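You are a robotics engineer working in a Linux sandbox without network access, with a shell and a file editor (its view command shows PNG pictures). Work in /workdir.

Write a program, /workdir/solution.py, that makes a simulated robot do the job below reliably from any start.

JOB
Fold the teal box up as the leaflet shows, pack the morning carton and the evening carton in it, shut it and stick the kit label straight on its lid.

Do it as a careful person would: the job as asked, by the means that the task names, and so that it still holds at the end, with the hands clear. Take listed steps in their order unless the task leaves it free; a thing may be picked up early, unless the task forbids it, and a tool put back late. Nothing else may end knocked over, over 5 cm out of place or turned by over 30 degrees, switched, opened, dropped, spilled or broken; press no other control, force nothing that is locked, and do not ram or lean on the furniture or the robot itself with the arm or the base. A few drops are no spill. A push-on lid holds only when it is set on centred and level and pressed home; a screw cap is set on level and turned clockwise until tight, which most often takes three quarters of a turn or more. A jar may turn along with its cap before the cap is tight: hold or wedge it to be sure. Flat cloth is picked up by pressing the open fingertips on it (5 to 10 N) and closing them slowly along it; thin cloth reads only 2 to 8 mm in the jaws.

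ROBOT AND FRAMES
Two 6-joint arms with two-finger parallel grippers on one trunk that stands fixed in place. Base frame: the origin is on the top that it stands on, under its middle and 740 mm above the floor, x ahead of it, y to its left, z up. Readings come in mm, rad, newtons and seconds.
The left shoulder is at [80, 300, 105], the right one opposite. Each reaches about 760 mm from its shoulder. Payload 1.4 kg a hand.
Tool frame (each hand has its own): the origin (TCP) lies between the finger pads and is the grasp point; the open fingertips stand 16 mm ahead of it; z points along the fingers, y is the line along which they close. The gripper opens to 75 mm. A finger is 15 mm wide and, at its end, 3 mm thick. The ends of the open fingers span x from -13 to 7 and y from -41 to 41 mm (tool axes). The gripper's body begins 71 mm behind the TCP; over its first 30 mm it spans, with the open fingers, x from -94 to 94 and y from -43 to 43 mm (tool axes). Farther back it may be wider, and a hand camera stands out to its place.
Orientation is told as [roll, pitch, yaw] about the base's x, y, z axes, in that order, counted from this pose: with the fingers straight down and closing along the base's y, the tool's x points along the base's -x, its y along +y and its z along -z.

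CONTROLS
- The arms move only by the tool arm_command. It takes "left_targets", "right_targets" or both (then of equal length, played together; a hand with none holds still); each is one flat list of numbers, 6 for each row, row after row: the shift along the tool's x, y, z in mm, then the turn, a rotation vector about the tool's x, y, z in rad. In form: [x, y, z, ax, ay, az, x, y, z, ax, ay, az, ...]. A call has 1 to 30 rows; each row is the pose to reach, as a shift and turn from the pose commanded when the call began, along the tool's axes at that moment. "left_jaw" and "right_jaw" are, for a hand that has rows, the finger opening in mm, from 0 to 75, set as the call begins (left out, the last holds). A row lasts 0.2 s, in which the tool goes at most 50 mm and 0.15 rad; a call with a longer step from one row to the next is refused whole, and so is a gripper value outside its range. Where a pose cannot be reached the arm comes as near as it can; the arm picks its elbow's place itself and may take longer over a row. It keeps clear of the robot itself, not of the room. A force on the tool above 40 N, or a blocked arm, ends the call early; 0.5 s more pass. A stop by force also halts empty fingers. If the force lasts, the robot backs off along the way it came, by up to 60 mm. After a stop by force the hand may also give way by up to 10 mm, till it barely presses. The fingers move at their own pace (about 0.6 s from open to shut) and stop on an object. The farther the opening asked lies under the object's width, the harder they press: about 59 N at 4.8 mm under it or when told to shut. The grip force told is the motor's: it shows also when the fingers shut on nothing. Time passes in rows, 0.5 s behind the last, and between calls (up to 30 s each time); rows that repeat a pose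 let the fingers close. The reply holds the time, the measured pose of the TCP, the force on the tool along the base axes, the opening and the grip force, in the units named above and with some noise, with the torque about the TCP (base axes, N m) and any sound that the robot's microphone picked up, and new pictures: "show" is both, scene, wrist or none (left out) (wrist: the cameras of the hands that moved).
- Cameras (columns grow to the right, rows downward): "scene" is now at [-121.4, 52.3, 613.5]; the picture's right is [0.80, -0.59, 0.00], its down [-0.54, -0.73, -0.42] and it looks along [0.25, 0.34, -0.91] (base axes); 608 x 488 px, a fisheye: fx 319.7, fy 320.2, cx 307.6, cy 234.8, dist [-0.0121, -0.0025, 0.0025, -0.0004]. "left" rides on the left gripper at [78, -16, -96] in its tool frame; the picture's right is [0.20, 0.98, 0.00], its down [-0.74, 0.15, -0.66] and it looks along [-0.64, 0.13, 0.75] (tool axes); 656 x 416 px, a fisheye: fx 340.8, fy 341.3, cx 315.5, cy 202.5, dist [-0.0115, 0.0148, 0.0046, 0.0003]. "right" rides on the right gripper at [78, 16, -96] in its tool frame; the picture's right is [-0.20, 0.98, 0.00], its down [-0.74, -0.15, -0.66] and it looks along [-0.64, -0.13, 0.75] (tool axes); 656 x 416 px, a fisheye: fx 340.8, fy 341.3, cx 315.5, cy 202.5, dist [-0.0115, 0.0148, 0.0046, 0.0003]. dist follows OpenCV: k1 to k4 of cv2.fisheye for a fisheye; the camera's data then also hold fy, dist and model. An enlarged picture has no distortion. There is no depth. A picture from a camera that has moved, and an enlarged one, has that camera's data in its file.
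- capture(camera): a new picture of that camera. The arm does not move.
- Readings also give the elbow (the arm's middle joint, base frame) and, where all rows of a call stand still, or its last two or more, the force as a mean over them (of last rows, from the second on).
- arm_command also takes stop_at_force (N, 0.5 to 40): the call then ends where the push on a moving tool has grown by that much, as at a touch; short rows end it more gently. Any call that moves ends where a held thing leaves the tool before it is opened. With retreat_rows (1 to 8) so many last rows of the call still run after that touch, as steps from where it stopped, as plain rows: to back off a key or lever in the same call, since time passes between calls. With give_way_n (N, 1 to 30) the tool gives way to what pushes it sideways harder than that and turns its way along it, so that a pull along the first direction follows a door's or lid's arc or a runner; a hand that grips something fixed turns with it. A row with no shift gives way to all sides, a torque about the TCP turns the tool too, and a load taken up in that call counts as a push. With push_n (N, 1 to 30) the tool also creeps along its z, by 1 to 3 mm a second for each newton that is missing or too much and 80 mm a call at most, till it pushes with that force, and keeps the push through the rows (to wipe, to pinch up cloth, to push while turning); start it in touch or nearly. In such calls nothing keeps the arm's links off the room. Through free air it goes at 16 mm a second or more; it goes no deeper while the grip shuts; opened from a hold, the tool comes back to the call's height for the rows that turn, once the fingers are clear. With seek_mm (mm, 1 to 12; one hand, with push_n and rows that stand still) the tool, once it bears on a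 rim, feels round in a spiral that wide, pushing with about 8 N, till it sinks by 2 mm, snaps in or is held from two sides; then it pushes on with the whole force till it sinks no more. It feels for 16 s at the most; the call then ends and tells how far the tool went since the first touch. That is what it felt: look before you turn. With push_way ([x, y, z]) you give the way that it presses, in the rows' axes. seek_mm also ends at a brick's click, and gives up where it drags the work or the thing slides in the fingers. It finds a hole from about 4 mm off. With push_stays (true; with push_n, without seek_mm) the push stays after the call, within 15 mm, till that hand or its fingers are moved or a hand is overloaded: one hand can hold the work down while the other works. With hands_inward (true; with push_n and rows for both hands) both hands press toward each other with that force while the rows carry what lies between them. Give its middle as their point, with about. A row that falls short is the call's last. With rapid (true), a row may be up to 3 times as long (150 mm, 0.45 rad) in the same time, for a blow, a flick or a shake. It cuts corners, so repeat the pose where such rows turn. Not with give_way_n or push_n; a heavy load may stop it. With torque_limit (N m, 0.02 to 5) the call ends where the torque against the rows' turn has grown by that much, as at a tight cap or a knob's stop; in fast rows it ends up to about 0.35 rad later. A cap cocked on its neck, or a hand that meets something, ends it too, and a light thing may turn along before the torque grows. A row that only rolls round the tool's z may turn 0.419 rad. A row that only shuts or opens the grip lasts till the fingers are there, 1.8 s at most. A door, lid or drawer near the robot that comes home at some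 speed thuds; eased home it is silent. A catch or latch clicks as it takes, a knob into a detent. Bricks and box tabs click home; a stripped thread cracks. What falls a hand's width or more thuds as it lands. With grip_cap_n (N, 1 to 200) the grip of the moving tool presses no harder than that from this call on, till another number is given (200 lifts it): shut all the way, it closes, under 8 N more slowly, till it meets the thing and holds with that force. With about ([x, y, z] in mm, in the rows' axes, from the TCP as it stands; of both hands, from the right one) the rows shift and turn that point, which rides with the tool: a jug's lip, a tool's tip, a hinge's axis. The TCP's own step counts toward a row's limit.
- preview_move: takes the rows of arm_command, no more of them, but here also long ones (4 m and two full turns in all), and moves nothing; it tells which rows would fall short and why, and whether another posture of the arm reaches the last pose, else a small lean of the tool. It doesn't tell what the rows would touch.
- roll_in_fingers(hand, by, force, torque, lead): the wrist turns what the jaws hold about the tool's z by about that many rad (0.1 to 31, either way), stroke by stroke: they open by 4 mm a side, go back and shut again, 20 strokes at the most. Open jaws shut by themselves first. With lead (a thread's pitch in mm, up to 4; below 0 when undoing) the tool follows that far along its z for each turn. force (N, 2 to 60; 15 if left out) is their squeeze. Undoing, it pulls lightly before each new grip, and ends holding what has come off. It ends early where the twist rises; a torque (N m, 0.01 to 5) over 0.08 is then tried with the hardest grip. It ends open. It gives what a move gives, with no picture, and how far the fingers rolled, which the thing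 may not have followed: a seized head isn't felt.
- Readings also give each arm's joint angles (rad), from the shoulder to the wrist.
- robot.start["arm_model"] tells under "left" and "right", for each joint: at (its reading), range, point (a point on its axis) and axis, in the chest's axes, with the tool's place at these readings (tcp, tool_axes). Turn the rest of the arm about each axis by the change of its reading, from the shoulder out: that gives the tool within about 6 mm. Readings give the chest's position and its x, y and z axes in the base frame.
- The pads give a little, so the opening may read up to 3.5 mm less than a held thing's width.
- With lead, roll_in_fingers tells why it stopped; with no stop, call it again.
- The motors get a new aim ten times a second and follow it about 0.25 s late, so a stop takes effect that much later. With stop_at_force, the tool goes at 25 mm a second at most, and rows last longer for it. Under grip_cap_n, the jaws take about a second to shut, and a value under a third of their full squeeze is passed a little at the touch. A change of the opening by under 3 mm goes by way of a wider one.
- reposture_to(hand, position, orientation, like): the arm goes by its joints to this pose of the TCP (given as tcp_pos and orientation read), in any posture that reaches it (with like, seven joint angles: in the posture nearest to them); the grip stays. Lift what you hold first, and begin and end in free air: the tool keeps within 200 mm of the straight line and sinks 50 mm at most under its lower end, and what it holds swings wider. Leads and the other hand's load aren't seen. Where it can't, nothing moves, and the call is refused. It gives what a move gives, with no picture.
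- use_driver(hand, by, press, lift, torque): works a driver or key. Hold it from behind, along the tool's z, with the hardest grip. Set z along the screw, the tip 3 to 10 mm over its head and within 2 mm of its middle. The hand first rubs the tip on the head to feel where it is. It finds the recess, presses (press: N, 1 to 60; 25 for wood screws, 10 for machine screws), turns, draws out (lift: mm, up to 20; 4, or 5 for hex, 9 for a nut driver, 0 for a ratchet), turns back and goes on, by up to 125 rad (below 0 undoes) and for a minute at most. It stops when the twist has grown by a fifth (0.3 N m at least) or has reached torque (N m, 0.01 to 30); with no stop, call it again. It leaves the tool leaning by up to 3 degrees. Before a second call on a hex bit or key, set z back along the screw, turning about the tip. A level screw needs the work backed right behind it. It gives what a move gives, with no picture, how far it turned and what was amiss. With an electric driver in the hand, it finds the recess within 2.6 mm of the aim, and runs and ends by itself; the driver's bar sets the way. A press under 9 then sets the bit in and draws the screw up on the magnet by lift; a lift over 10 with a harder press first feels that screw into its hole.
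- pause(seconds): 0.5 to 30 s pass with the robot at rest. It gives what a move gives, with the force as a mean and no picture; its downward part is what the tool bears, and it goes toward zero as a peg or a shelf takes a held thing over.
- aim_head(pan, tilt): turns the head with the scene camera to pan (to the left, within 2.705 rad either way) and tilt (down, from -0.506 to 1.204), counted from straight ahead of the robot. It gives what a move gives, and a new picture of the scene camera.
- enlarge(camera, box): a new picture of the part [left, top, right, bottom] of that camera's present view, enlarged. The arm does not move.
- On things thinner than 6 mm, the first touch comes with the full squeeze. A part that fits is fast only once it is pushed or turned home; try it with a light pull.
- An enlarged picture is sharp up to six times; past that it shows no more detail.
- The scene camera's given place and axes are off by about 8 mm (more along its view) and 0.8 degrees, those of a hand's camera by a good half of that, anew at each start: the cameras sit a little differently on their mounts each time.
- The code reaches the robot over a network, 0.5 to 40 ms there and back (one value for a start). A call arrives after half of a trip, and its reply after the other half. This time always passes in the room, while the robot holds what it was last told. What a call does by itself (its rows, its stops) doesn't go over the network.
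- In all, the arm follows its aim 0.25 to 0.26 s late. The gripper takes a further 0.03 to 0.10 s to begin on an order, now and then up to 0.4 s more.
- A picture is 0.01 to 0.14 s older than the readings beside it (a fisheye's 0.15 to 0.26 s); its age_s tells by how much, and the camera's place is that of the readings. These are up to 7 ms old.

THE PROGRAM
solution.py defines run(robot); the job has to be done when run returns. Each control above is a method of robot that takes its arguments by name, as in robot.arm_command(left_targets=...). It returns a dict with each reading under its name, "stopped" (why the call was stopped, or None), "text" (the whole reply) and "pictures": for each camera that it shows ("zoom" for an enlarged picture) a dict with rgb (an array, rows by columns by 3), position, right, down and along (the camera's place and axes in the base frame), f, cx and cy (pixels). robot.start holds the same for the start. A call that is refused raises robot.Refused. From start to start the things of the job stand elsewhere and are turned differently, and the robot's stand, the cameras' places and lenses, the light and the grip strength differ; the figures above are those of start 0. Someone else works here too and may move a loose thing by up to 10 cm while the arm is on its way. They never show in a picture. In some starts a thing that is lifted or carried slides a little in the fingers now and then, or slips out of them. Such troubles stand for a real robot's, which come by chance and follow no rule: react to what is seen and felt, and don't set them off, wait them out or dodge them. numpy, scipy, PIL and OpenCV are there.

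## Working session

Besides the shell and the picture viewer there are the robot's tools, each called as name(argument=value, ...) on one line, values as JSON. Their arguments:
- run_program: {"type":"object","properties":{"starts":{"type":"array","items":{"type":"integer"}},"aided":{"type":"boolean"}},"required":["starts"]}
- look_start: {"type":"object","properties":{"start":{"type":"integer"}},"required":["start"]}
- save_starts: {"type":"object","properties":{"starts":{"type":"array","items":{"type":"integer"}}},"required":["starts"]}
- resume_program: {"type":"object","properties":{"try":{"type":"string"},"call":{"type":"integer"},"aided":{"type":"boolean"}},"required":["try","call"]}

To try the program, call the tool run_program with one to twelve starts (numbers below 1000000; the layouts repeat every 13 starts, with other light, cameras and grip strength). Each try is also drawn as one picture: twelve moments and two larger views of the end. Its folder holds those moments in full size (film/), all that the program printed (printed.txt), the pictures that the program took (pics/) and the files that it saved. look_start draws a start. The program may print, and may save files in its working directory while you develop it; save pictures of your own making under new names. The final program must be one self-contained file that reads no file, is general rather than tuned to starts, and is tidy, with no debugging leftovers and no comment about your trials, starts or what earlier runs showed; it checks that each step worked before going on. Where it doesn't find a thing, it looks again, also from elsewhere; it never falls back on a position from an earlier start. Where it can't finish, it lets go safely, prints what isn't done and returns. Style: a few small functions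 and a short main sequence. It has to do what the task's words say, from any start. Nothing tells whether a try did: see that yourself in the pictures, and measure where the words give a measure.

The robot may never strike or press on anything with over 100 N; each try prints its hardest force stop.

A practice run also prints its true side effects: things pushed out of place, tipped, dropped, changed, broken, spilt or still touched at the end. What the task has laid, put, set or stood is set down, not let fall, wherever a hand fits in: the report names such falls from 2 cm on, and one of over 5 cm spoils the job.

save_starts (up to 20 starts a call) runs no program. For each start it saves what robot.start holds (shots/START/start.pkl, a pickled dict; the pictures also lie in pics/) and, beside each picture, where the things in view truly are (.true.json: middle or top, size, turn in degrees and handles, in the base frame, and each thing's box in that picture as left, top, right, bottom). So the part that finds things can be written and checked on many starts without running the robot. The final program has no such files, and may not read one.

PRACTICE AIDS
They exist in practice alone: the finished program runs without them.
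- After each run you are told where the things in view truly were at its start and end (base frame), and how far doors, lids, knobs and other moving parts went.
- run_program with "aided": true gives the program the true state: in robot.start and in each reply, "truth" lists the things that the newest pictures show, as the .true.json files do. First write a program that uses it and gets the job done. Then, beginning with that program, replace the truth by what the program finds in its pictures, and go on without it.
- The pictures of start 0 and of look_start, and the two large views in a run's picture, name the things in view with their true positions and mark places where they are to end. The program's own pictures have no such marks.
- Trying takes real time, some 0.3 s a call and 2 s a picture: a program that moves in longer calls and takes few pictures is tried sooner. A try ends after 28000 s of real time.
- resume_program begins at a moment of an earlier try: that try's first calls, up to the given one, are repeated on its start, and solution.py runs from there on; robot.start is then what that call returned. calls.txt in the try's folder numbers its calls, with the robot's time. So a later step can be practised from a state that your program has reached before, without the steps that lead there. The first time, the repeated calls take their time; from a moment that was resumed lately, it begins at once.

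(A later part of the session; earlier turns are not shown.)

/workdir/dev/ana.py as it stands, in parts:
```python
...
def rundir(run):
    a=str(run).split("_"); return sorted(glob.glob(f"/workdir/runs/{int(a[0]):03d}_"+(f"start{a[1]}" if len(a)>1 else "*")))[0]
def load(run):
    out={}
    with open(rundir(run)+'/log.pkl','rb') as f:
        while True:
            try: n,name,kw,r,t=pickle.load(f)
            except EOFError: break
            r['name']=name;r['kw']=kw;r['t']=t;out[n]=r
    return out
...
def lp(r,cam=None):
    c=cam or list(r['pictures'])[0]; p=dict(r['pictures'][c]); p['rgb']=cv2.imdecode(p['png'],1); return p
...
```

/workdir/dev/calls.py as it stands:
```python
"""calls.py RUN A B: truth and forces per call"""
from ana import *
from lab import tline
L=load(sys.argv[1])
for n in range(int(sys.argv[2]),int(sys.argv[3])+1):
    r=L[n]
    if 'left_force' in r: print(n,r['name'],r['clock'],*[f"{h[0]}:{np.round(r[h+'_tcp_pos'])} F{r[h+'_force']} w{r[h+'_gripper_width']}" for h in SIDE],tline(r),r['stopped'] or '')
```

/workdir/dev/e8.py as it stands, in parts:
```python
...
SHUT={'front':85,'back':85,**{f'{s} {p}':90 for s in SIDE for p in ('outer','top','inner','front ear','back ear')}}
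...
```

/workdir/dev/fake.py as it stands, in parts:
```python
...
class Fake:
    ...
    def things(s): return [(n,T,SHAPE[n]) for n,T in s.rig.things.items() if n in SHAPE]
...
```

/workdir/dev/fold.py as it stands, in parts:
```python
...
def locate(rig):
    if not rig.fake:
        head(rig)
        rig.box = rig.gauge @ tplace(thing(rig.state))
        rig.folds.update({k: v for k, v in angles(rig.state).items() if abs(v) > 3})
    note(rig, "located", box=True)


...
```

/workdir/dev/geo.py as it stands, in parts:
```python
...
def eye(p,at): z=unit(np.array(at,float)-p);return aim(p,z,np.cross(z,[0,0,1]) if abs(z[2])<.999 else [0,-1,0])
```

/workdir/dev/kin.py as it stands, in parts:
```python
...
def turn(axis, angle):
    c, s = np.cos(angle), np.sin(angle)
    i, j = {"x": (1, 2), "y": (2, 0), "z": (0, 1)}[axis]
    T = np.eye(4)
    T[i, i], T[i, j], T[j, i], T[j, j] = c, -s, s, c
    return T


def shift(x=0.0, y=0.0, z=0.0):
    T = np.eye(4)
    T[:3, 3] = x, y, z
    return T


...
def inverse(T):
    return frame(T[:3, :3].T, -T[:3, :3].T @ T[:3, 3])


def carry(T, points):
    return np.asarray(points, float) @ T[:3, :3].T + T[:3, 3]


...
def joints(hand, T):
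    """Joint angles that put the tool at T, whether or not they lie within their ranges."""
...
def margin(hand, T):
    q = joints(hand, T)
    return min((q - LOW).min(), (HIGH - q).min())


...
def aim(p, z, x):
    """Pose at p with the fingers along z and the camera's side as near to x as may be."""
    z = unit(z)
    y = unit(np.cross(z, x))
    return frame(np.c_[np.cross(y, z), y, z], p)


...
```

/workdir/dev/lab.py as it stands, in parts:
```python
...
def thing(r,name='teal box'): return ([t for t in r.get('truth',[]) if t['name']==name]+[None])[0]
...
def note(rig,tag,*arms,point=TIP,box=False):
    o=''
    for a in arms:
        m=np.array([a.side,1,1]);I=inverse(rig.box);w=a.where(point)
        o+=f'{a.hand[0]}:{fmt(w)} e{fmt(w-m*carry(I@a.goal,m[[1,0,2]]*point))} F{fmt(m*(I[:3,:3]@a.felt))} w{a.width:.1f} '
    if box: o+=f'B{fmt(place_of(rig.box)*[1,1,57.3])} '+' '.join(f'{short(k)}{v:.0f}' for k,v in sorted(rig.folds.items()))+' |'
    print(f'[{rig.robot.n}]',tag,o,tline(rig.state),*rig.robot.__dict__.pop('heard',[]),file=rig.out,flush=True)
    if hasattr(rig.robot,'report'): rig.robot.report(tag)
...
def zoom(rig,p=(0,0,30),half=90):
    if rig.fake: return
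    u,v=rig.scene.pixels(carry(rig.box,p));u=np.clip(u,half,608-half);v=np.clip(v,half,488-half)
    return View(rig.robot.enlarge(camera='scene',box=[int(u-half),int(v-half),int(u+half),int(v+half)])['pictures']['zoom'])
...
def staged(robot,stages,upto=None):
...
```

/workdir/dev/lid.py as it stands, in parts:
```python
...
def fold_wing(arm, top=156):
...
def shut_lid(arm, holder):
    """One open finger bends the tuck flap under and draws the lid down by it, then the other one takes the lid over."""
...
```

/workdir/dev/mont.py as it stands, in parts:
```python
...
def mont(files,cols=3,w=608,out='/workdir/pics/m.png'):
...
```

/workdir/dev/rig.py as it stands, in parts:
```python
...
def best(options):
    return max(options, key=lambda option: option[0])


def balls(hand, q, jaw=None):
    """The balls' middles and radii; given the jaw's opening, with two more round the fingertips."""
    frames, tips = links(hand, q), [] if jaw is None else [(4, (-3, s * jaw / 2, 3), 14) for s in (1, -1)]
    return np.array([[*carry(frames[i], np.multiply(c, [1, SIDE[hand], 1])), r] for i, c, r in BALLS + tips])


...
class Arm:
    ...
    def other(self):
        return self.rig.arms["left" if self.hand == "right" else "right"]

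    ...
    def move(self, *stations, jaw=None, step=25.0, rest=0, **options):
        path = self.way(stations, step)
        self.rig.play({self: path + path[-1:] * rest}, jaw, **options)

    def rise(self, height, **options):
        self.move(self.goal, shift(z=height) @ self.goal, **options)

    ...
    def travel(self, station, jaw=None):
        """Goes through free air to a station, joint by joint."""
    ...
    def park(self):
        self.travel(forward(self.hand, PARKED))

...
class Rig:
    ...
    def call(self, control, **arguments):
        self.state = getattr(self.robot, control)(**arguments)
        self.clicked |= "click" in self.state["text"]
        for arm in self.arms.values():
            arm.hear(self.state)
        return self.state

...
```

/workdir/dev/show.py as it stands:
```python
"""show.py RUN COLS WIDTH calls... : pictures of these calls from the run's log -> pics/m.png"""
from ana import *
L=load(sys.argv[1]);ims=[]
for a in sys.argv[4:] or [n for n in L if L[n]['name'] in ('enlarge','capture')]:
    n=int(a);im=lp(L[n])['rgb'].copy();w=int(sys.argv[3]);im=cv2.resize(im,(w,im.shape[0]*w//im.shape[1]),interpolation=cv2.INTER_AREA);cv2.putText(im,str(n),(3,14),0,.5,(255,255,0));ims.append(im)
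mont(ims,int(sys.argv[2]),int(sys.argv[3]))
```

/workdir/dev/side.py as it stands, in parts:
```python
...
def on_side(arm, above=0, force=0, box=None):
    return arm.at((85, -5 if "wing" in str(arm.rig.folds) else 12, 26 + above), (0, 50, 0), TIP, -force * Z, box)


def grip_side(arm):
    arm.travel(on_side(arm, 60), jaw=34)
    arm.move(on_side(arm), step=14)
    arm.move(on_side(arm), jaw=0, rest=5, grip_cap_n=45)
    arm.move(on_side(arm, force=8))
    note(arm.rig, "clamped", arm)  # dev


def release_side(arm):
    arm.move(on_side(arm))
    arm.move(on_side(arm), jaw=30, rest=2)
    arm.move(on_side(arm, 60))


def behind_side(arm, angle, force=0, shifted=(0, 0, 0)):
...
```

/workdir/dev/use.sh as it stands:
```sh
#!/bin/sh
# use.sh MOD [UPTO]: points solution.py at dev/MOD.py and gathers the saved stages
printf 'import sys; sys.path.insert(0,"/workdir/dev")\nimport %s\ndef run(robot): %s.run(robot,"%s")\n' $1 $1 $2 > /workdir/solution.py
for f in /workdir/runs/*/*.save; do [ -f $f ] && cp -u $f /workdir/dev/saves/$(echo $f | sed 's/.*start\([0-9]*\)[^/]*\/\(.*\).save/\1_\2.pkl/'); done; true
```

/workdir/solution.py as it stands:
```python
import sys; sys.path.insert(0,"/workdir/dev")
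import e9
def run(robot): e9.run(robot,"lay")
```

```bash
cd /workdir/dev; python3 - <<'E'
import re
s=open('side.py').read()
s=s.replace('''    arm.move(on_side(arm, 60))

''','''    arm.move(on_side(arm, 50), shift(*arm.rig.box[:3, :3] @ [15 * arm.side, -35, 0]) @ on_side(arm, 60)[0])

''',1)
open('side.py','w').write(s)
E
cat > label.py <<'E'
from lid import *

FINGER_EDGE = np.array([(6, 2, 16), (-5, 2, 16), (-17, 4, 3), (-30, 7, -11), (-50, 15, -32), (6, 7, -11), (6, 15, -32)])
LABEL_CORNERS = np.array([(-30, -42.5, 0), (30, -42.5, 0), (30, 42.5, 0), (-30, 42.5, 0)])
LABEL_PLACE = shift(10, 0, 63)


def label_spot(azimuth):
    """Where the fingertips pinch the label, with y along the fingers."""
    return shift(np.clip(20 * azimuth, -15, 15), -27 - 5 * abs(np.sin(azimuth))) @ turn("z", azimuth)


def pinching(tilt, camera, jaw=0):
    """The hand's pose about its lower fingertip."""
    return turn("x", tilt) @ aim([0, 0, 16], -Z, camera * X) @ shift(y=-camera * jaw / 2)


def scoop(label, azimuth, tilt, camera):
    """Poses by which the lower finger gets under the label's overhang and lifts it, and the pose that pinches it."""
    low = -2 - 15 / np.tan(tilt)
    return [label @ label_spot(azimuth) @ shift(0, y, z) @ pinching(tilt, camera, jaw)
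            for y, z, jaw in ((-28, 30, 50), (-28, low, 50), (0, low, 50), (0, 1, 50), (0, 1, 14), (0, 1, 0))]


def laying(target, spot, tilt, camera, share=0):
    """The hand's pose with the label's far edge at its place; at share 1 the label is straight, at 0 it lies flat."""
    reach = carry(inverse(spot), LABEL_CORNERS)[:, 1].max()
    slope = share * (np.pi / 2 - tilt)
    return target @ spot @ shift(0, reach * (1 - np.cos(slope)), reach * np.sin(slope) + 1) @ pinching(tilt, camera)


def block_gap(T, half, spheres):
    beyond = np.abs(carry(inverse(T), spheres[:, :3])) - half
    return (np.linalg.norm(np.maximum(beyond, 0), axis=1) + np.minimum(beyond.max(1), 0) - spheres[:, 3]).min()


def best_laying(arm, spot, camera):
    """The room for it, the label's place and the hand's tilt."""
    options = []
    for flip, tilt in itertools.product((0, np.pi), np.radians(np.arange(35, 61, 5))):
        target = arm.rig.box @ LABEL_PLACE @ turn("z", flip)
        low, high = laying(target, spot, tilt, camera), shift(z=25) @ laying(target, spot, tilt, camera, 1)
        presser = balls(arm.other.hand, joints(arm.other.hand, on_label(arm.other, 0, 0)[0]))
        room = min(arm.room(low), arm.room(high), gap(balls(arm.hand, joints(arm.hand, low))[1:], presser[1:]))
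        options.append((min(room, 15) + 20 * tilt, target, tilt))
    return best(options)


def label_grasp(rig, label):
    options, feeder = [], (label @ shift(0, 38, -50), [60, 61, 50])
    for arm, azimuth, camera in itertools.product(rig.arms.values(), np.radians(np.arange(-90, 91, 10)), (1, -1)):
        for tilt in np.radians(np.arange(30, 76, 5)):
            poses = scoop(label, azimuth, tilt, camera)
            if min(margin(arm.hand, T) for T in poses) > 0.05:
                finger = np.pad(carry(poses[2], (FINGER_EDGE + 25 * Y) * [1, camera, 1]), [(0, 0), (0, 1)])
                room = min(min(arm.room(T), block_gap(*feeder, balls(arm.hand, joints(arm.hand, T))[1:])) for T in poses)
                merit = min(room, 8) + 4 * min(block_gap(*feeder, finger), 2) + 20 * tilt
                options.append((merit + best_laying(arm, label_spot(azimuth), camera)[0], arm, azimuth, tilt, camera))
    note(rig, f"grasp {best(options)[0]:.0f} {best(options)[1].hand} {np.degrees(best(options)[2:4])} {best(options)[4]}")  # dev
    return best(options)[1:]


def take_label(rig, label):
    feeder = rig.things.pop("feeder")
    arm, azimuth, tilt, camera = label_grasp(rig, label)
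    rig.things["feeder"], poses = feeder, scoop(label, azimuth, tilt, camera)
    arm.travel(poses[0], jaw=50)
    arm.move(*poses[1:4], step=6)
    note(rig, "scooped", arm)  # dev
    arm.move(poses[4], jaw=14, step=7, rest=1, grip_cap_n=200)
    arm.move(poses[5], jaw=0, rest=3)
    note(rig, "pinched", arm)  # dev
    arm.move(shift(*label[:3, :3] @ [0, 22, 65]) @ poses[5], step=4)
    note(rig, "peeled", arm)  # dev
    return arm, label_spot(azimuth), camera


def on_label(arm, x, y, above=0, force=0):
    return arm.at((x, y, above), (35, 10, 0), (0.5, -1.8, 16), -force * Z, arm.rig.box @ LABEL_PLACE)
E
cat > e9.py <<'E'
from e8 import *
from label import *
def shut(rig):
    arm,holder=rig.arms['left'],rig.arms['right']
    if rig.fake: rig.folds.update(SHUT,tuck=57);rig.folds.update({'left wing':83,'right wing':77});grip_side(holder)
    fold_wing(arm);arm.park();release_side(holder);holder.park();grip_side(arm);fold_wing(holder);holder.park();release_side(arm);arm.park();locate(rig);zoom(rig,(0,30,100),110)
def shut2(rig):
    arm,holder=rig.arms['left'],rig.arms['right']
    try: shut_lid(arm,holder)
    except Trouble as e:
        print(e,file=rig.out);arm.move(shift(*rig.box[:3,:3]@[0,-50,10])@arm.pose,shift(*rig.box[:3,:3]@[0,-60,60])@arm.pose);holder.rise(30);raise
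    holder.park();arm.park();locate(rig);zoom(rig)
def wz(rig,p,half=45): zoom(rig,carry(inverse(rig.box),p),half)
def see(rig,tag,*arms):
    note(rig,tag,*arms)
    if not rig.fake: print('   ',list((thing(rig.state,'kit label') or {}).values())[1:],file=rig.out,flush=True);zoom(rig,(0,0,70),70)
def label(rig):
    Lb=getattr(rig,'gauge',np.eye(4))@rig.things['feeder']@shift(y=-40,z=75)
    arm,spot,camera=take_label(rig,Lb);rig.held=arm.hand,spot,camera
    _,target,tilt=best_laying(arm,spot,camera);locate(rig)
    arm.travel(shift(z=25)@laying(target,spot,tilt,camera,1));see(rig,f'above {np.degrees(tilt)}',arm)
def lay(rig):
    hand,spot,camera=rig.held;arm=rig.arms[hand];o=arm.other
    _,target,tilt=best_laying(arm,spot,camera)
    arm.move(shift(z=8)@laying(target,spot,tilt,camera,1),step=6);see(rig,'near',arm)
    arm.move(*[laying(target,spot,tilt,camera,s) for s in np.linspace(1,0,9)],step=4);see(rig,'laid',arm)
    o.travel(on_label(o,12,0,30),jaw=1);o.move(on_label(o,12,0,6),on_label(o,12,0),on_label(o,12,0,0,7),step=6);see(rig,'pinned',o)
    def at(y,z,jaw): return target@spot@shift(0,y,z)@pinching(tilt,camera,jaw)
    arm.move(at(0,2,12),jaw=12,rest=2);see(rig,'opened',arm)
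    arm.move(at(-12,2,12),step=3);see(rig,'drawn',arm)
    arm.move(at(-35,3,12),step=3);see(rig,'drawn2',arm)
    arm.move(at(-45,30,12),step=6);see(rig,'off',arm)
def smooth(rig):
    arm=rig.arms[rig.held[0]];o=arm.other
    arm.travel(on_label(arm,14,0,30),jaw=1)
    for x in (14,25):
        arm.move(on_label(arm,x,0,5),on_label(arm,x,0,0,4),on_label(arm,x,38,0,4),on_label(arm,x,-38,0,4),on_label(arm,x,-38,5),step=10);see(rig,'stroked',arm)
    arm.rise(30);o.rise(30);arm.park();o.park();locate(rig);see(rig,'done')
def run(robot,upto=None): staged(robot,[('shut',shut),('shut2',shut2),('label',label),('lay',lay),('smooth',smooth),('end',0)],upto)
E
BOX=1 AT='(249,-58,-100)' TF=e9:shut,shut2,label,lay,smooth DRAW=pinned,stroked python3 fake.py tf 10; cat /tmp/fake_start10/out.txt | grep -e grasp -e above
```

```text
10 [8] clamped: Rf+/right inner -4.5, Rf-/right outer -4.1, Rf+/right top -3, Rf-/right top -2.6, Rf+/tuck -1.8, Rf+/right front ear -0.9, Rf-/right front ear -0.9
10 [11] wing 103: Lf-/left wing -0.3
10 [12] wing 129: Lf+/left wing -5.1, Lf-/left wing -1.3
10 [13] wing 156: Lf+/tuck -7.1, Lf+/left wing -2.4, Lf-/left wing -1.7
10 [15] released: Lf+/left wing -7.7, Lf-/left wing -4.2
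10 [24] clamped: Rf+/right inner -4.5, Lf-/left inner -4.5, Rf-/right outer -4.1, Lf+/left outer -4.1, Rf+/right top -3, Lf-/left top -3, Rf-/right top -2.6
10 [27] wing 99: Rf+/right wing -0.9
10 [28] wing 127: Rf-/right wing -6.7, Rf+/right wing -2.4
10 [29] wing 156: Rf-/tuck -7, Rf-/right wing -3.7, Rf+/right wing -3.3
10 [31] released: Rf-/right wing -7.7, Rf+/right wing -4.2
10 [36] located: Lf-/left inner -4.5, Lf+/left outer -4.1, Lf-/left top -3, Lf+/left top -2.6, Lf+/left front ear -0.9, Lf-/left front ear -0.9, Lf-/front 0.1
10 [52] scooped: Lf+1/feeder 6.9, Lf+0/feeder 7
10 [54] pinched: Lf+0/feeder 7.2, Lf-0/feeder 7.3
10 [55] peeled: LIMIT left J4 0.06, Lf+0/feeder 6.9, Lf-0/feeder 7.5
10 calls 71 time 182 box [249.  -58.   -1.7]
[50] grasp 66 left [90. 40.] 1  
[56] above 59.99999999999999 l:(-1.0 31.5 111.5) e(-0.0 0.0 0.0) F(0.0 0.0 0.0) w0.0  
```

```bash
cd /workdir; sh dev/use.sh e9 end
```

```text
(no output)
```

resume_program(try="052_start10", call=406, aided=true)

```text
start 10: the program ran to its end; ended at 1048 s after 44 calls; force stops 0; side effects: none; picture: runs/057_start10/film.png
truly, at the start (base frame, mm): teal box middle [262.0, -20.0, 2.0], turned 93.0 degrees; morning carton middle [205.0, -449.0, 9.0], turned 78.0 degrees; teal box inside top [258.0, -20.0, 3.0], turned 93.0 degrees; evening carton middle [261.0, -321.0, 9.0], turned 141.0 degrees; kit label middle [266.0, 375.0, 75.0], turned 127.0 degrees; label feeder middle [234.0, 351.0, 38.0], turned 127.0 degrees; teal box left inner wall middle [273.0, -202.0, 2.0], turned to -0.0 degrees (shut 90.0, open 0.0); teal box left wall top middle [271.0, -170.0, 2.0], turned to -0.0 degrees (shut 90.0, open 0.0); teal box left front ear middle [348.0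, -122.0, 2.0], turned to -0.0 degrees (shut 90.0, open 0.0); teal box right inner wall middle [251.0, 163.0, 2.0], turned to -0.0 degrees (shut 90.0, open 0.0); teal box left outer wall middle [269.0, -138.0, 2.0], turned to -0.0 degrees (shut 90.0, open 0.0); teal box right front ear middle [335.0, 92.0, 2.0], turned to -0.0 degrees (shut 90.0, open 0.0); teal box right wall top middle [253.0, 131.0, 2.0], turned to -0.0 degrees (shut 90.0, open 0.0); teal box right outer wall middle [255.0, 98.0, 2.0], turned to -0.0 degrees (shut 90.0, open 0.0); teal box left back ear middle [189.0, -132.0, 2.0], turned to 0.0 degrees (shut 90.0, open 0.0); teal box front wall middle [342.0, -15.0, 2.0], turned to 0.0 degrees (shut 90.0, open 0.0)
truly, at the end (base frame, mm): teal box middle [251.0, -54.0, 2.0], turned -99.0 degrees; morning carton middle [253.0, -57.0, 12.0], turned -98.0 degrees; evening carton middle [254.0, -56.0, 29.0], turned -98.0 degrees; kit label middle [266.0, 375.0, 75.0], turned 127.0 degrees; teal box right wall top middle [237.0, -138.0, 60.0], turned to 91.5 degrees (shut 90.0, open 0.0); teal box right lid wing middle [236.0, -130.0, 48.0], turned to 88.7 degrees (shut 90.0, open 0.0); teal box right outer wall middle [237.0, -141.0, 31.0], turned to 89.5 degrees (shut 90.0, open 0.0); teal box right inner wall middle [238.0, -134.0, 32.0], turned to 87.8 degrees (shut 90.0, open 0.0); teal box right front ear middle [206.0, -133.0, 32.0], turned to 89.4 degrees (shut 90.0, open 0.0); teal box lid middle [252.0, -54.0, 69.0], turned to 78.7 degrees (shut 90.0, open 0.0); teal box tuck flap middle [202.0, -46.0, 52.0], turned to 96.7 degrees (shut 90.0, open 0.0); teal box front wall middle [197.0, -45.0, 31.0], turned to 84.0 degrees (shut 90.0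, open 0.0); teal box back wall middle [301.0, -62.0, 31.0], turned to 91.3 degrees (shut 90.0, open 0.0); teal box left wall top middle [264.0, 30.0, 61.0], turned to 90.3 degrees (shut 90.0, open 0.0); teal box left front ear middle [233.0, 35.0, 32.0], turned to 89.4 degrees (shut 90.0, open 0.0); teal box left outer wall middle [265.0, 33.0, 31.0], turned to 89.5 degrees (shut 90.0, open 0.0)
truly, parts that move: teal box left inner wall turns from 90 (shut) to 0 (open) degrees: -0 at the start, -0 to 88.8 on the way, 88.8 at the end; teal box left wall top turns from 90 (shut) to 0 (open) degrees: -0 at the start, -0 to 92.3 on the way, 90.3 at the end; teal box left front ear turns from 90 (shut) to 0 (open) degrees: -0 at the start, -0 to 89.4 on the way, 89.4 at the end; teal box right inner wall turns from 90 (shut) to 0 (open) degrees: -0 at the start, -0 to 87.8 on the way, 87.8 at the end; teal box left outer wall turns from 90 (shut) to 0 (open) degrees: -0 at the start, -0 to 89.6 on the way, 89.5 at the end; teal box right front ear turns from 90 (shut) to 0 (open) degrees: -0 at the start, -0 to 89.5 on the way, 89.4 at the end; teal box right wall top turns from 90 (shut) to 0 (open) degrees: -0 at the start, -0 to 91.5 on the way, 91.5 at the end; teal box right outer wall turns from 90 (shut) to 0 (open) degrees: -0 at the start, -0 to 89.8 on the way, 89.5 at the end
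```

```bash
cd /workdir; cat runs/057*/out.txt | sed 's/ [lr][BF]E[0-9]*//g; s/ [lr][IOT][0-9]*//g' | tail -n +10
```

```text
[431] released  box[249,-55,2]-99/0 B86 F84 lW90 rW88
[437] located B(250.4 -57.0 -99.6) B86 F84 lW90 rW88 tuck56 | box[249,-54,2]-99/0 B86 lW90 rW88 tuck56
=== call 438 t=1024.0 next: shut2
[440] holding r:(82.3 -14.1 62.7) e(-2.2 -2.1 0.7) F(-0.2 -0.2 -11.7) w0.0  box[249,-54,2]-99/0 B86 F84 rW88 tuck56
[442] bent l:(0.1 3.7 147.1) e(0.1 1.6 1.5) F(0.1 0.0 -2.7) w44.8  box[249,-54,2]-99/0 B87 F84 lW90 lid11 rW88 tuck102
[443] drawn 20 [ 0.4 -4.8 -3.9] l:(0.5 -10.2 137.6) e(0.5 5.7 6.8) F(-0.7 0.5 -3.3) w44.8  box[249,-54,2]-99/0 B91 F84 lW90 lid14 rW88 tuck106
[444] drawn 37 [ 0.8 -0.3 -0.8] l:(-0.0 -31.1 111.8) e(-0.4 6.0 7.5) F(-0.1 0.4 -1.8) w44.6  box[249,-54,2]-99/0 B91 F84 lW90 lid33 rW88 tuck108
[445] drawn 53 [ 1.1 -1.9 -2.3] l:(-0.2 -38.4 87.5) e(-1.4 8.0 10.0) F(-1.1 1.8 -3.1) w45.1  box[249,-54,2]-99/0 F84 lW90 lid48 rW88 tuck112
[446] drawn 70 [ 4.  -0.8 -3.7] l:(-3.0 -40.7 62.3) e(-5.3 8.7 13.9) F(-2.1 3.6 -5.2) w45.4  box[249,-54,2]-99/0 F84 lW90 lid68 rW88 tuck112
stopped in row 11 (left hand): the held thing left the tool; the commanded pose is now the measured one
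FAILED Slip('stopped in row 11 (left hand): the held thing left the tool; the commanded pose is now the measured one') ['shut2:9', 'shut_lid:85', 'move:139', 'play:236']
[450] then l:(-4.8 -87.4 133.2) e(3.0 -0.7 1.1) F(-0.1 -0.1 0.3) w44.6 r:(83.7 -9.2 89.5) e(2.4 0.0 -4.7) F(0.8 0.0 2.1) w0.0  box[251,-54,2]-99/0 B91 F84 lW90 lid79 rW89 tuck97 <448:stopped in row 11 (left hand): the held thing left the tool; the commanded pose is now the measured one>
=== call 450 t=1048.4 next: fail
```

```bash
cd /workdir/dev; python3 calls.py 057 445 450 | sed 's/ [lr][BF]E[0-9]*//g; s/ [lr][IO][0-9]*//g'; ls ../runs/057*/film; python3 - <<'E'
from ana import *
import glob
L=load(57);ims=[cv2.resize(lp(L[n])['rgb'],(500,500)) for n in (438,447)]
fs=sorted(glob.glob('/workdir/runs/057*/film/*'))
for f in fs[-4:]:
    im=np.array(Image.open(f).convert('RGB'));ims.append(cv2.resize(im,(500,im.shape[0]*500//im.shape[1])))
mont(ims,3,500)
E
```

```text
445 arm_command 1041.6 l:[231. -36. 111.] F[-1.2, 2.4, 5.9] w45.1 r:[ 222. -147.   74.] F[0.8, -0.4, 12.4] w0.0 box[249,-54,2]-99/0 F84 lT91 lW90 lid48 rT92 rW88 tuck112 
446 arm_command 1042.9 l:[228. -38.  86.] F[-2.5, 1.8, 5.5] w45.4 r:[ 222. -147.   74.] F[0.3, -0.3, 13.3] w0.0 box[249,-54,2]-99/0 F84 lT90 lW90 lid68 rT92 rW88 tuck112 
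448 arm_command 1045.6 l:[227. -45.  87.] F[1.8, -3.4, 0.7] w44.7 r:[ 224. -143.   79.] F[-1.5, 0.2, -0.1] w0.0 box[251,-54,2]-99/0 B91 F84 lT90 lW90 lid79 rT92 rW89 tuck97 stopped in row 11 (left hand): the held thing left the tool; the commanded pose is now the measured one
449 arm_command 1047.3 l:[168. -32. 148.] F[0.6, 1.8, -3.4] w44.6 r:[ 225. -144.   78.] F[0.3, 0.4, 0.6] w0.0 box[251,-54,2]-99/0 B91 F84 lT90 lW90 lid79 rT92 rW89 tuck97 
450 arm_command 1048.4 l:[168. -32. 148.] F[0.3, 0.5, -2.5] w44.6 r:[ 224. -145.  105.] F[-0.2, -0.1, -3.0] w0.0 box[251,-54,2]-99/0 B91 F84 lT90 lW90 lid79 rT92 rW89 tuck97 
00_950s.png
01_950s.png
02_1001s.png
03_1001s.png
04_1001s.png
05_1001s.png
06_1024s.png
07_1024s.png
08_1024s.png
09_1024s.png
10_1048s.png
11_1048s.png
```

View /workdir/pics/m.png

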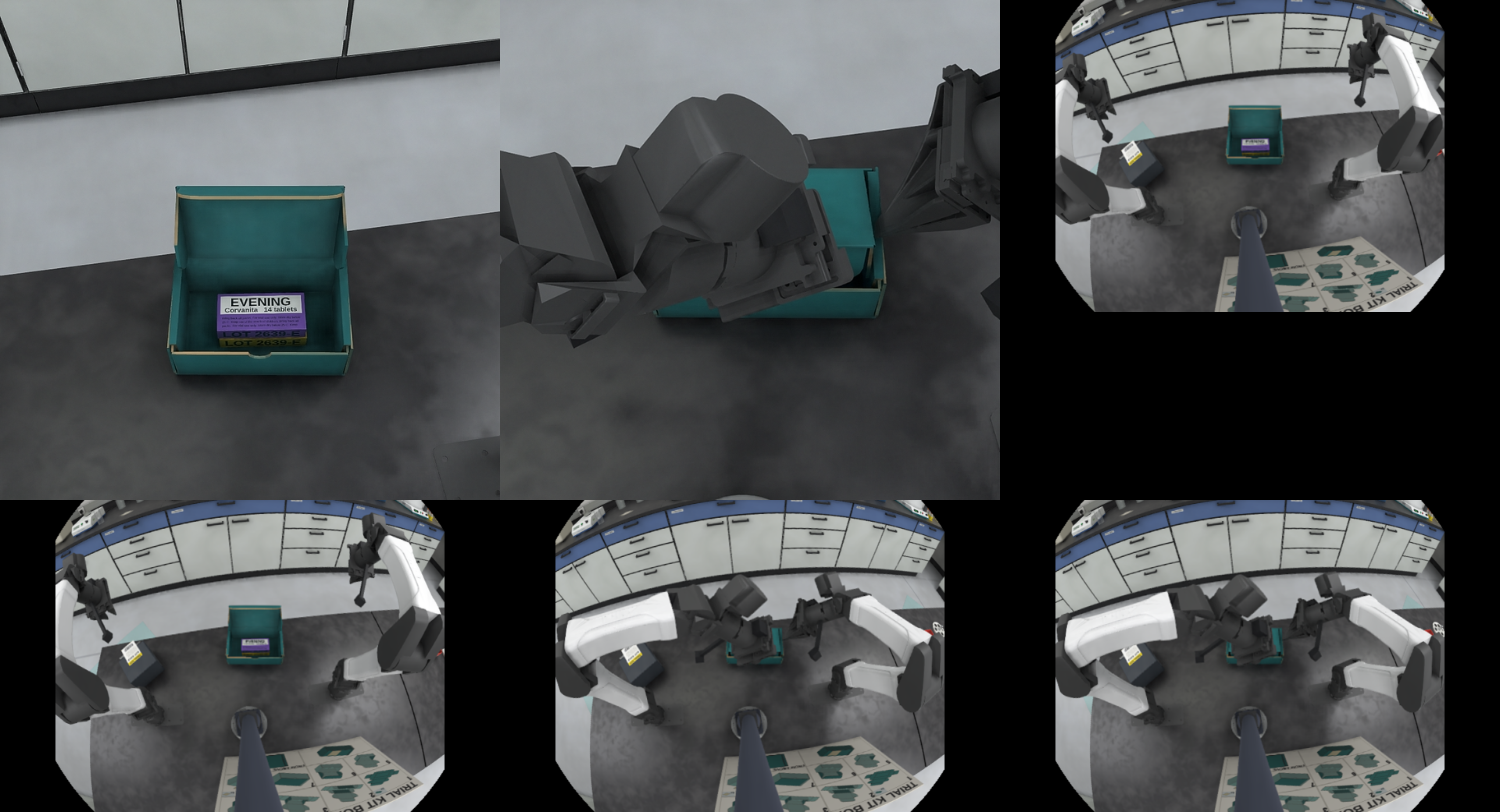

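```bash
cd /workdir/dev; python3 - <<'E'
s=open('e9.py').read()
s=s.replace("def wz(","""def press(rig):
    arm,holder=rig.arms['left'],rig.arms['right']
    if rig.fake: rig.folds.update(SHUT,tuck=90,lid=90,back=90);rig.folds.update({'left wing':90,'right wing':90})
    holder.park();arm.travel(on_label(arm,10,-35,40),jaw=1)
    for f,t in ((4,1),(10,8)):
        arm.move(on_label(arm,10,-35,15),on_label(arm,10,-35,0,2),on_label(arm,10,-35,0,f),step=5);rig.call('pause',seconds=t);note(rig,'pressed',arm)
        arm.move(on_label(arm,10,-35),on_label(arm,10,-35,30));note(rig,'off');rig.call('pause',seconds=5);note(rig,'later')
    arm.park();locate(rig);zoom(rig)
def wz(""").replace("('label',label),","('fail',press),('label',label),")
open('e9.py','w').write(s)
E
BOX=1 AT='(249,-58,-100)' TF=e9:press,label,lay,smooth python3 fake.py tf 10; cd ..; sh dev/use.sh e9 end
```

```text
10 [17] scooped: Lf+1/feeder 6.9, Lf+0/feeder 7
10 [19] pinched: Lf+0/feeder 7.2, Lf-0/feeder 7.3
10 [20] peeled: LIMIT left J4 0.06, Lf+0/feeder 6.9, Lf-0/feeder 7.5
10 calls 36 time 94 box [249.  -58.   -1.7]
```

resume_program(try="057_start10", call=450, aided=true)

```text
start 10: the program ran to its end; ended at 1147 s after 49 calls; force stops 0; side effects: none; picture: runs/058_start10/film.png
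truly, at the start (base frame, mm): teal box middle [262.0, -20.0, 2.0], turned 93.0 degrees; morning carton middle [205.0, -449.0, 9.0], turned 78.0 degrees; teal box inside top [258.0, -20.0, 3.0], turned 93.0 degrees; evening carton middle [261.0, -321.0, 9.0], turned 141.0 degrees; kit label middle [266.0, 375.0, 75.0], turned 127.0 degrees; label feeder middle [234.0, 351.0, 38.0], turned 127.0 degrees; teal box left inner wall middle [273.0, -202.0, 2.0], turned to -0.0 degrees (shut 90.0, open 0.0); teal box left wall top middle [271.0, -170.0, 2.0], turned to -0.0 degrees (shut 90.0, open 0.0); teal box left front ear middle [348.0, -122.0, 2.0], turned to -0.0 degrees (shut 90.0, open 0.0); teal box right inner wall middle [251.0, 163.0, 2.0], turned to -0.0 degrees (shut 90.0, open 0.0); teal box left outer wall middle [269.0, -138.0, 2.0], turned to -0.0 degrees (shut 90.0, open 0.0); teal box right front ear middle [335.0, 92.0, 2.0], turned to -0.0 degrees (shut 90.0, open 0.0); teal box right wall top middle [253.0, 131.0, 2.0], turned to -0.0 degrees (shut 90.0, open 0.0); teal box right outer wall middle [255.0, 98.0, 2.0], turned to -0.0 degrees (shut 90.0, open 0.0); teal box left back ear middle [189.0, -132.0, 2.0], turned to 0.0 degrees (shut 90.0, open 0.0); teal box front wall middle [342.0, -15.0, 2.0], turned to 0.0 degrees (shut 90.0, open 0.0)
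truly, at the end (base frame, mm): teal box middle [250.0, -54.0, 2.0], turned -99.0 degrees; kit label middle [246.0, -61.0, 60.0], turned 80.0 degrees; label feeder middle [234.0, 351.0, 38.0], turned 127.0 degrees; teal box right wall top middle [236.0, -138.0, 60.0], turned to 91.5 degrees (shut 90.0, open 0.0); teal box right outer wall middle [236.0, -141.0, 31.0], turned to 89.5 degrees (shut 90.0, open 0.0); teal box right lid wing middle [239.0, -130.0, 37.0], turned to 89.0 degrees (shut 90.0, open 0.0); teal box right inner wall middle [237.0, -134.0, 32.0], turned to 87.8 degrees (shut 90.0, open 0.0); teal box right front ear middle [205.0, -133.0, 32.0], turned to 89.4 degrees (shut 90.0, open 0.0); teal box back wall middle [300.0, -62.0, 31.0], turned to 91.3 degrees (shut 90.0, open 0.0); teal box lid middle [250.0, -54.0, 58.0], turned to 91.3 degrees (shut 90.0, open 0.0); teal box left wall top middle [264.0, 30.0, 61.0], turned to 89.8 degrees (shut 90.0, open 0.0); teal box tuck flap middle [202.0, -46.0, 30.0], turned to 88.1 degrees (shut 90.0, open 0.0); teal box front wall middle [196.0, -45.0, 31.0], turned to 83.9 degrees (shut 90.0, open 0.0); teal box left outer wall middle [265.0, 34.0, 31.0], turned to 89.5 degrees (shut 90.0, open 0.0); teal box left front ear middle [232.0, 35.0, 32.0], turned to 89.4 degrees (shut 90.0, open 0.0); teal box left inner wall middle [263.0, 27.0, 32.0], turned to 89.5 degrees (shut 90.0, open 0.0)
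truly, parts that move: teal box left inner wall turns from 90 (shut) to 0 (open) degrees: -0 at the start, -0 to 89.5 on the way, 89.5 at the end; teal box left wall top turns from 90 (shut) to 0 (open) degrees: -0 at the start, -0 to 92.3 on the way, 89.8 at the end; teal box left front ear turns from 90 (shut) to 0 (open) degrees: -0 at the start, -0 to 89.4 on the way, 89.4 at the end; teal box right inner wall turns from 90 (shut) to 0 (open) degrees: -0 at the start, -0 to 87.8 on the way, 87.8 at the end; teal box left outer wall turns from 90 (shut) to 0 (open) degrees: -0 at the start, -0 to 89.5 on the way, 89.5 at the end; teal box right front ear turns from 90 (shut) to 0 (open) degrees: -0 at the start, -0 to 89.4 on the way, 89.4 at the end; teal box right wall top turns from 90 (shut) to 0 (open) degrees: -0 at the start, -0 to 91.5 on the way, 91.5 at the end; teal box right outer wall turns from 90 (shut) to 0 (open) degrees: -0 at the start, -0 to 89.8 on the way, 89.5 at the end
```

```bash
cd /workdir; cat runs/058*/out.txt | sed 's/ [lr][BF]E[0-9]*//g; s/ [lr][IOT][0-9]*//g'; cd dev; python3 show.py 058 4 400
```

```text
=== call 450 t=1048.4 next: fail
[456] pressed l:(-1.5 -37.7 58.8) e(-0.1 -2.7 -5.2) F(1.5 0.1 -1.5) w0.0  box[251,-54,2]-99/0 B91 F84 lW90 lid91 rW89 tuck88
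[457] off  box[251,-54,2]-99/0 B91 F84 lW90 lid91 rW89 tuck88
[458] later  box[251,-54,2]-99/0 B91 F84 lW90 lid91 rW89 tuck88
[460] pressed l:(1.0 -39.5 60.5) e(2.4 -4.5 -3.6) F(-0.2 0.0 -8.9) w0.0  box[251,-54,2]-99/0 B91 F84 lW90 lid91 rW89 tuck88
[461] off  box[251,-54,2]-99/0 B91 F84 lW90 lid91 rW89 tuck88
[462] later  box[251,-54,2]-99/0 B91 F84 lW90 lid91 rW89 tuck88
[464] located B(252.4 -57.0 -99.6) B90 F84 lW90 lid91 rW88 tuck88 | box[251,-54,2]-99/0 F84 lW90 lid91 tuck88
=== call 465 t=1091.0 next: label
[465] grasp 68 left [90. 45.] 1  box[251,-54,2]-99/0 F84 lW90 lid91 tuck88
[467] scooped l:(446.9 -29.1 93.2) e(0.0 -0.6 -0.4) F(-0.0 0.3 -0.1) w50.2  box[251,-54,2]-99/0 B91 lW90 lid91 rW89 tuck88
[469] pinched l:(455.9 -37.9 78.3) e(-3.2 3.3 2.3) F(1.6 -1.6 1.1) w0.0  box[251,-54,2]-99/0 B91 lW90 lid91 rW89 tuck88
[470] peeled l:(446.2 -55.5 140.2) e(-0.2 -0.8 0.8) F(-0.9 0.6 -1.3) w0.1  box[251,-54,2]-99/0 B91 lW90 lid91 rW89 tuck88
[471] located B(252.4 -57.0 -99.6) B91 F84 lW90 lid91 rW89 tuck88 | box[251,-54,2]-99/0 B91 lW90 lid91 rW89 tuck88
[472] above 59.99999999999999 l:(0.2 31.7 111.1) e(1.2 0.2 -0.4) F(-1.2 0.7 0.7) w0.1  box[251,-54,2]-99/0 B91 F84 lW90 lid91 rW89 tuck88
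    [[250.0, -63.0, 104.0], [60.0, 85.0, 0.0], 80.0, 33, [85.0, 122.0]]
=== call 473 t=1110.3 next: lay
[474] near l:(-1.3 31.6 93.7) e(-0.3 0.1 -0.8) F(0.1 0.3 0.6) w0.1  box[251,-54,2]-99/0 B91 F84 lW90 lid91 rW89 tuck88
    [[250.0, -63.0, 85.0], [60.0, 85.0, 0.0], 80.0, 35, [65.0, 105.0]]
[476] laid l:(4.7 30.1 63.1) e(-0.3 -1.4 -0.9) F(0.4 0.3 0.4) w0.1  box[251,-54,2]-99/0 B91 F84 lW90 lid91 rW89 tuck88
    [[247.0, -62.0, 66.0], [60.0, 85.0, 0.0], 80.0, 5, [58.0, 74.0]]
[479] pinned r:(20.6 -2.3 62.5) e(0.1 -2.3 -1.5) F(0.4 0.1 -5.9) w0.1  box[251,-54,2]-99/0 B91 F84 lW90 lid91 rW89 tuck88
    [[247.0, -62.0, 65.0], [60.0, 85.0, 0.0], 80.0, 6, [58.0, 73.0]]
[481] opened l:(2.1 28.9 68.3) e(0.1 -2.6 -1.9) F(-0.1 0.4 -0.1) w12.2  box[252,-54,2]-100/0 B91 F84 lW90 lid91 rW89 tuck88
    [[246.0, -62.0, 68.0], [60.0, 85.0, 0.0], 79.0, 3, [59.0, 76.0]]
[483] drawn l:(13.6 31.7 67.3) e(-0.4 0.2 -2.9) F(1.4 -0.2 1.1) w12.2  box[252,-54,2]-100/0 B91 F84 lW90 lid91 rW89 tuck88
    [[247.0, -62.0, 64.0], [60.0, 85.0, 0.0], 79.0, 3, [59.0, 70.0]]
[485] drawn2 l:(37.1 31.4 67.7) e(0.1 -0.1 -3.5) F(0.2 0.5 1.0) w12.2  box[252,-54,2]-100/0 B91 F84 lW90 lid91 rW89 tuck88
    [[248.0, -62.0, 63.0], [60.0, 85.0, 0.0], 79.0, 3, [59.0, 66.0]]
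[487] off l:(46.9 33.1 96.0) e(-0.1 1.6 -2.2) F(0.1 -0.0 0.3) w12.2  box[252,-54,2]-100/0 B91 F84 lW90 lid91 rW89 tuck88
    [[248.0, -62.0, 62.0], [60.0, 85.0, 0.0], 79.0, 3, [59.0, 66.0]]
=== call 488 t=1125.6 next: smooth
[490] stroked l:(4.5 -35.0 65.1) e(2.0 3.0 -4.0) F(0.5 -0.6 1.3) w0.0  box[251,-54,2]-100/0 B91 F84 lW90 lid91 rW89 tuck88
    [[247.0, -61.0, 60.0], [60.0, 85.0, 0.0], 79.0, 3, [58.0, 62.0]]
[492] stroked l:(15.5 -33.7 66.9) e(2.0 4.3 -2.2) F(0.4 -0.7 1.5) w0.0  box[250,-54,2]-99/0 B91 F84 lW90 lid91 rW89 tuck88
    [[246.0, -61.0, 60.0], [60.0, 85.0, 0.0], 80.0, 3, [58.0, 62.0]]
[498] located B(251.4 -57.0 -99.6) B91 F84 lW90 lid91 rW89 tuck88 | box[250,-54,2]-99/0 B91 F84 lW90 lid91 rW89 tuck88
[498] done  box[250,-54,2]-99/0 B91 F84 lW90 lid91 rW89 tuck88
    [[246.0, -61.0, 60.0], [60.0, 85.0, 0.0], 80.0, 3, [58.0, 62.0]]
=== call 499 t=1146.6 next: end
```

View /workdir/pics/m.png

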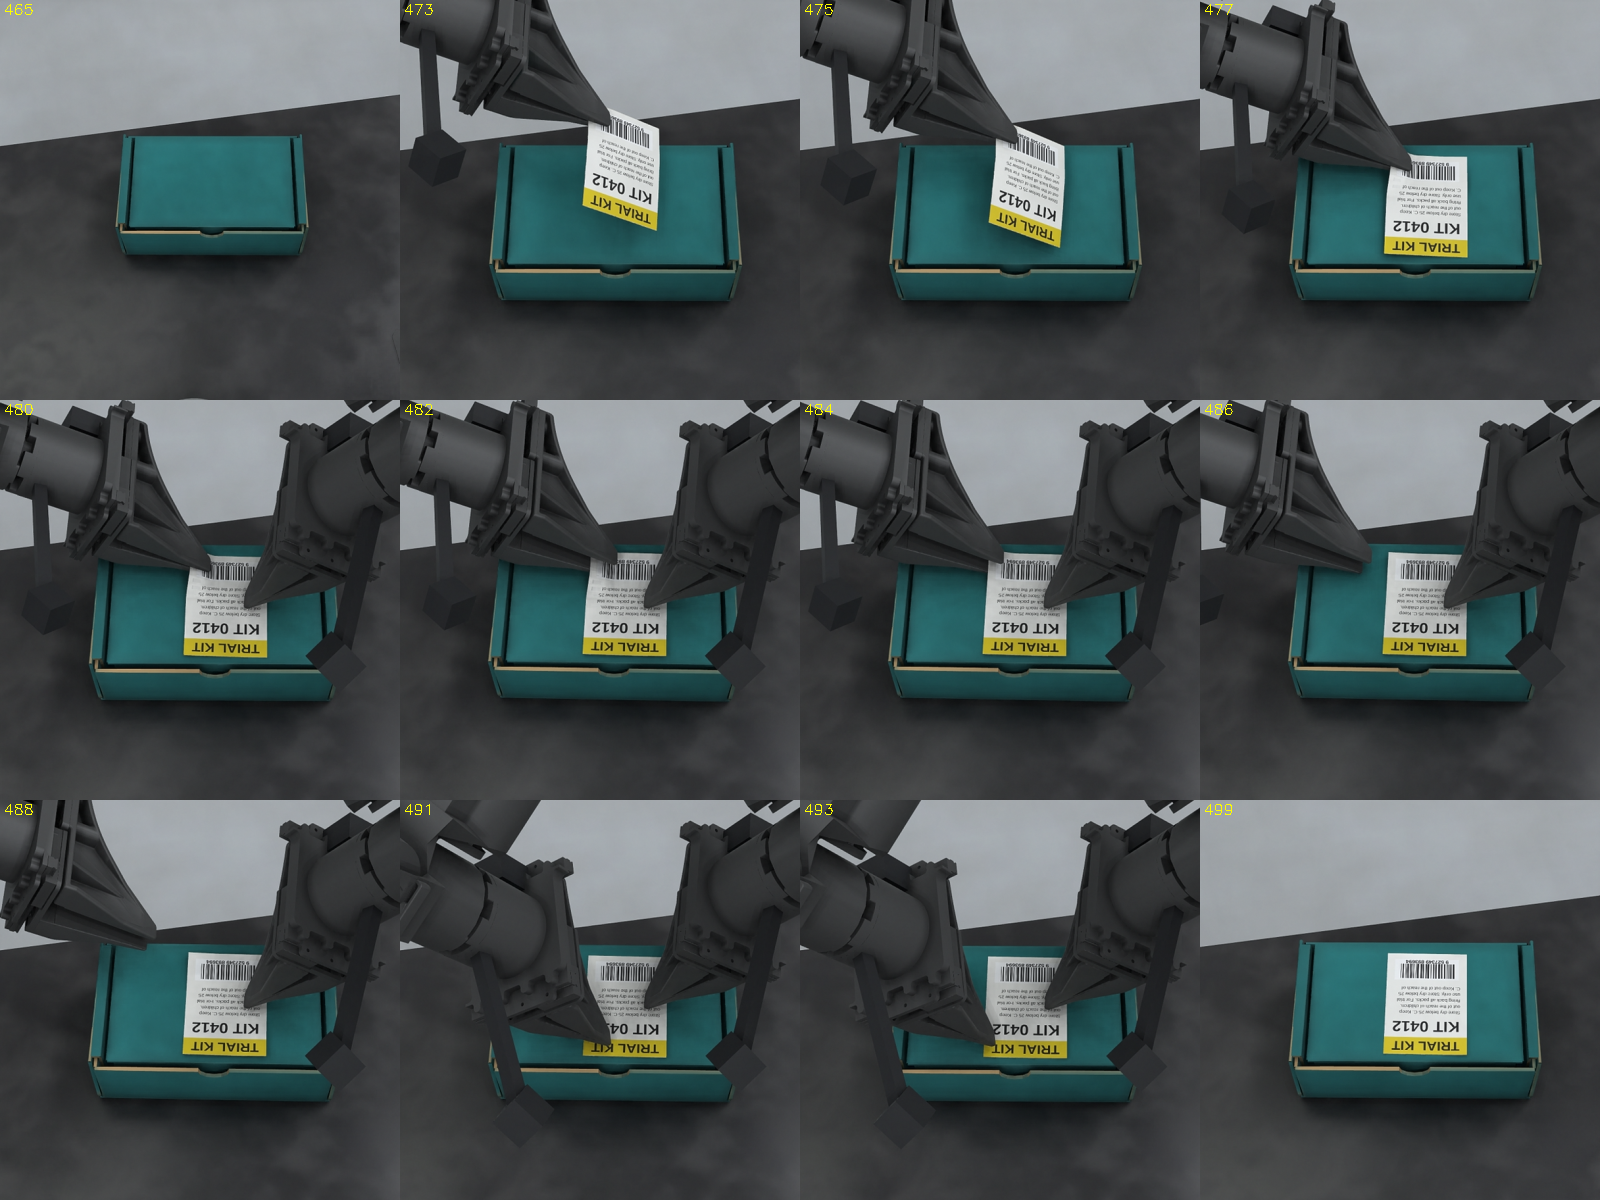

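```bash
cd /workdir; ls pics | head -40; ls shots; ls runs/002*/pics | head -30; cat shots/4/pics/000_scene.true.json | head -c 2500
```

```text
m.png
m1.png
m2.png
0
1
10
11
12
2
3
4
5
6
7
8
9
000_left.json
000_left.png
000_right.json
000_right.png
000_scene.json
000_scene.png
001_scene.json
001_scene.png
002_zoom.json
002_zoom.png
003_zoom.json
003_zoom.png
004_zoom.json
004_zoom.png
005_zoom.json
005_zoom.png
006_zoom.json
006_zoom.png
007_zoom.json
007_zoom.png
008_scene.json
008_scene.png
009_zoom.json
009_zoom.png
{"time_s": 0.0, "things": [{"name": "teal box", "centre": [133.0, -89.0, 2.0], "size": [176.0, 103.0, 3.0], "yaw": -75.0, "tilt": 0, "foot_top_z": [0.0, 3.0], "box": [276, 202, 374, 279]}, {"name": "morning carton", "centre": [34.0, 162.0, 9.0], "size": [92.0, 45.0, 17.0], "yaw": -162.0, "tilt": 0, "foot_top_z": [0.0, 17.0], "box": [191, 281, 232, 334]}, {"name": "teal box inside", "top": [137.0, -88.0, 3.0], "size": [132.0, 76.0], "yaw": -75.0}, {"name": "evening carton", "centre": [225.0, 220.0, 9.0], "size": [92.0, 45.0, 17.0], "yaw": -73.0, "tilt": 0, "foot_top_z": [0.0, 17.0], "box": [157, 207, 201, 246]}, {"name": "kit label", "centre": [243.0, -424.0, 75.0], "size": [60.0, 85.0, 0.0], "yaw": -94.0, "tilt": 0, "foot_top_z": [74.0, 76.0]}, {"name": "label feeder", "centre": [283.0, -427.0, 38.0], "size": [120.0, 118.0, 75.0], "yaw": -94.0, "tilt": 0, "foot_top_z": [0.0, 75.0], "box": [411, 122, 479, 180]}, {"name": "teal box right lid wing", "centre": [314.0, -143.0, 2.0], "handles": [[329.0, -160.0, 2.0]], "moves": "turns", "axis": [-0.97, -0.25, 0.0], "pivot": [306.0, -123.0, 2.0], "now": 0.0, "shut_open": [90.0, 0.0], "box": [315, 152, 341, 183]}, {"name": "teal box right back ear", "centre": [238.0, -173.0, 2.0], "handles": [[238.0, -190.0, 2.0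]], "moves": "turns", "axis": [-0.97, -0.25, 0.0], "pivot": [234.0, -150.0, 2.0], "now": 0.0, "shut_open": [90.0, 0.0], "box": [336, 180, 365, 202]}, {"name": "teal box right inner wall", "centre": [180.0, -266.0, 2.0], "handles": [[185.0, -286.0, 2.0]], "moves": "turns", "axis": [-0.97, -0.25, 0.0], "pivot": [173.0, -238.0, 2.0], "now": -0.0, "shut_open": [90.0, 0.0], "box": [375, 185, 418, 228]}, {"name": "teal box right wall top", "centre": [172.0, -235.0, 2.0], "moves": "turns", "axis": [-0.97, -0.25, 0.0], "pivot": [171.0, -231.0, 2.0], "now": -0.0, "shut_open": [90.0, 0.0], "box": [373, 193, 398, 228]}, {"name": "teal box right outer wall", "centre": [163.0, -203.0, 2.0], "moves": "turns", "axis": [-0.97, -0.25, 0.0], "pivot": [156.0, -174.0, 2.0], "now": -0.0, "shut_open": [90.0, 0.0], "box": [350, 191, 398, 242]}, {"name": "teal box tuck flap", "centre": [362.0, -29.0, 2.0], "handles": [[379.0, -24.0, 2.0]], "moves": "turns", "axis": [0.25, -0.97, 0.0], "pivot": [336.0, -35.0, 2.0], "now": -0.0, "shut_open": [90.0, 0.0], "box": [249, 140, 310, 176]}, {"name": "teal box lid", "centre": [288.0, -48.0, 2.0], "moves": "turns", "axis": [0.25, -0.97, 0.0], "pivot": [240.0, -61.0, 2.0], "now": -0.0, "shut_o
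```

```bash
cd /workdir/dev; python3 - <<'E'
from ana import *
ims=[np.array(Image.open(f'{rundir(2)}/pics/{n:03d}_zoom.png').convert('RGB')) for n in (2,3,4,5,6,7)]
print([i.shape for i in ims])
mont([cv2.resize(i,(500,i.shape[0]*500//i.shape[1]),interpolation=cv2.INTER_AREA) for i in ims],3,500)
E
```

```text
[(608, 608, 3), (608, 608, 3), (608, 608, 3), (608, 608, 3), (608, 608, 3), (608, 608, 3)]
```

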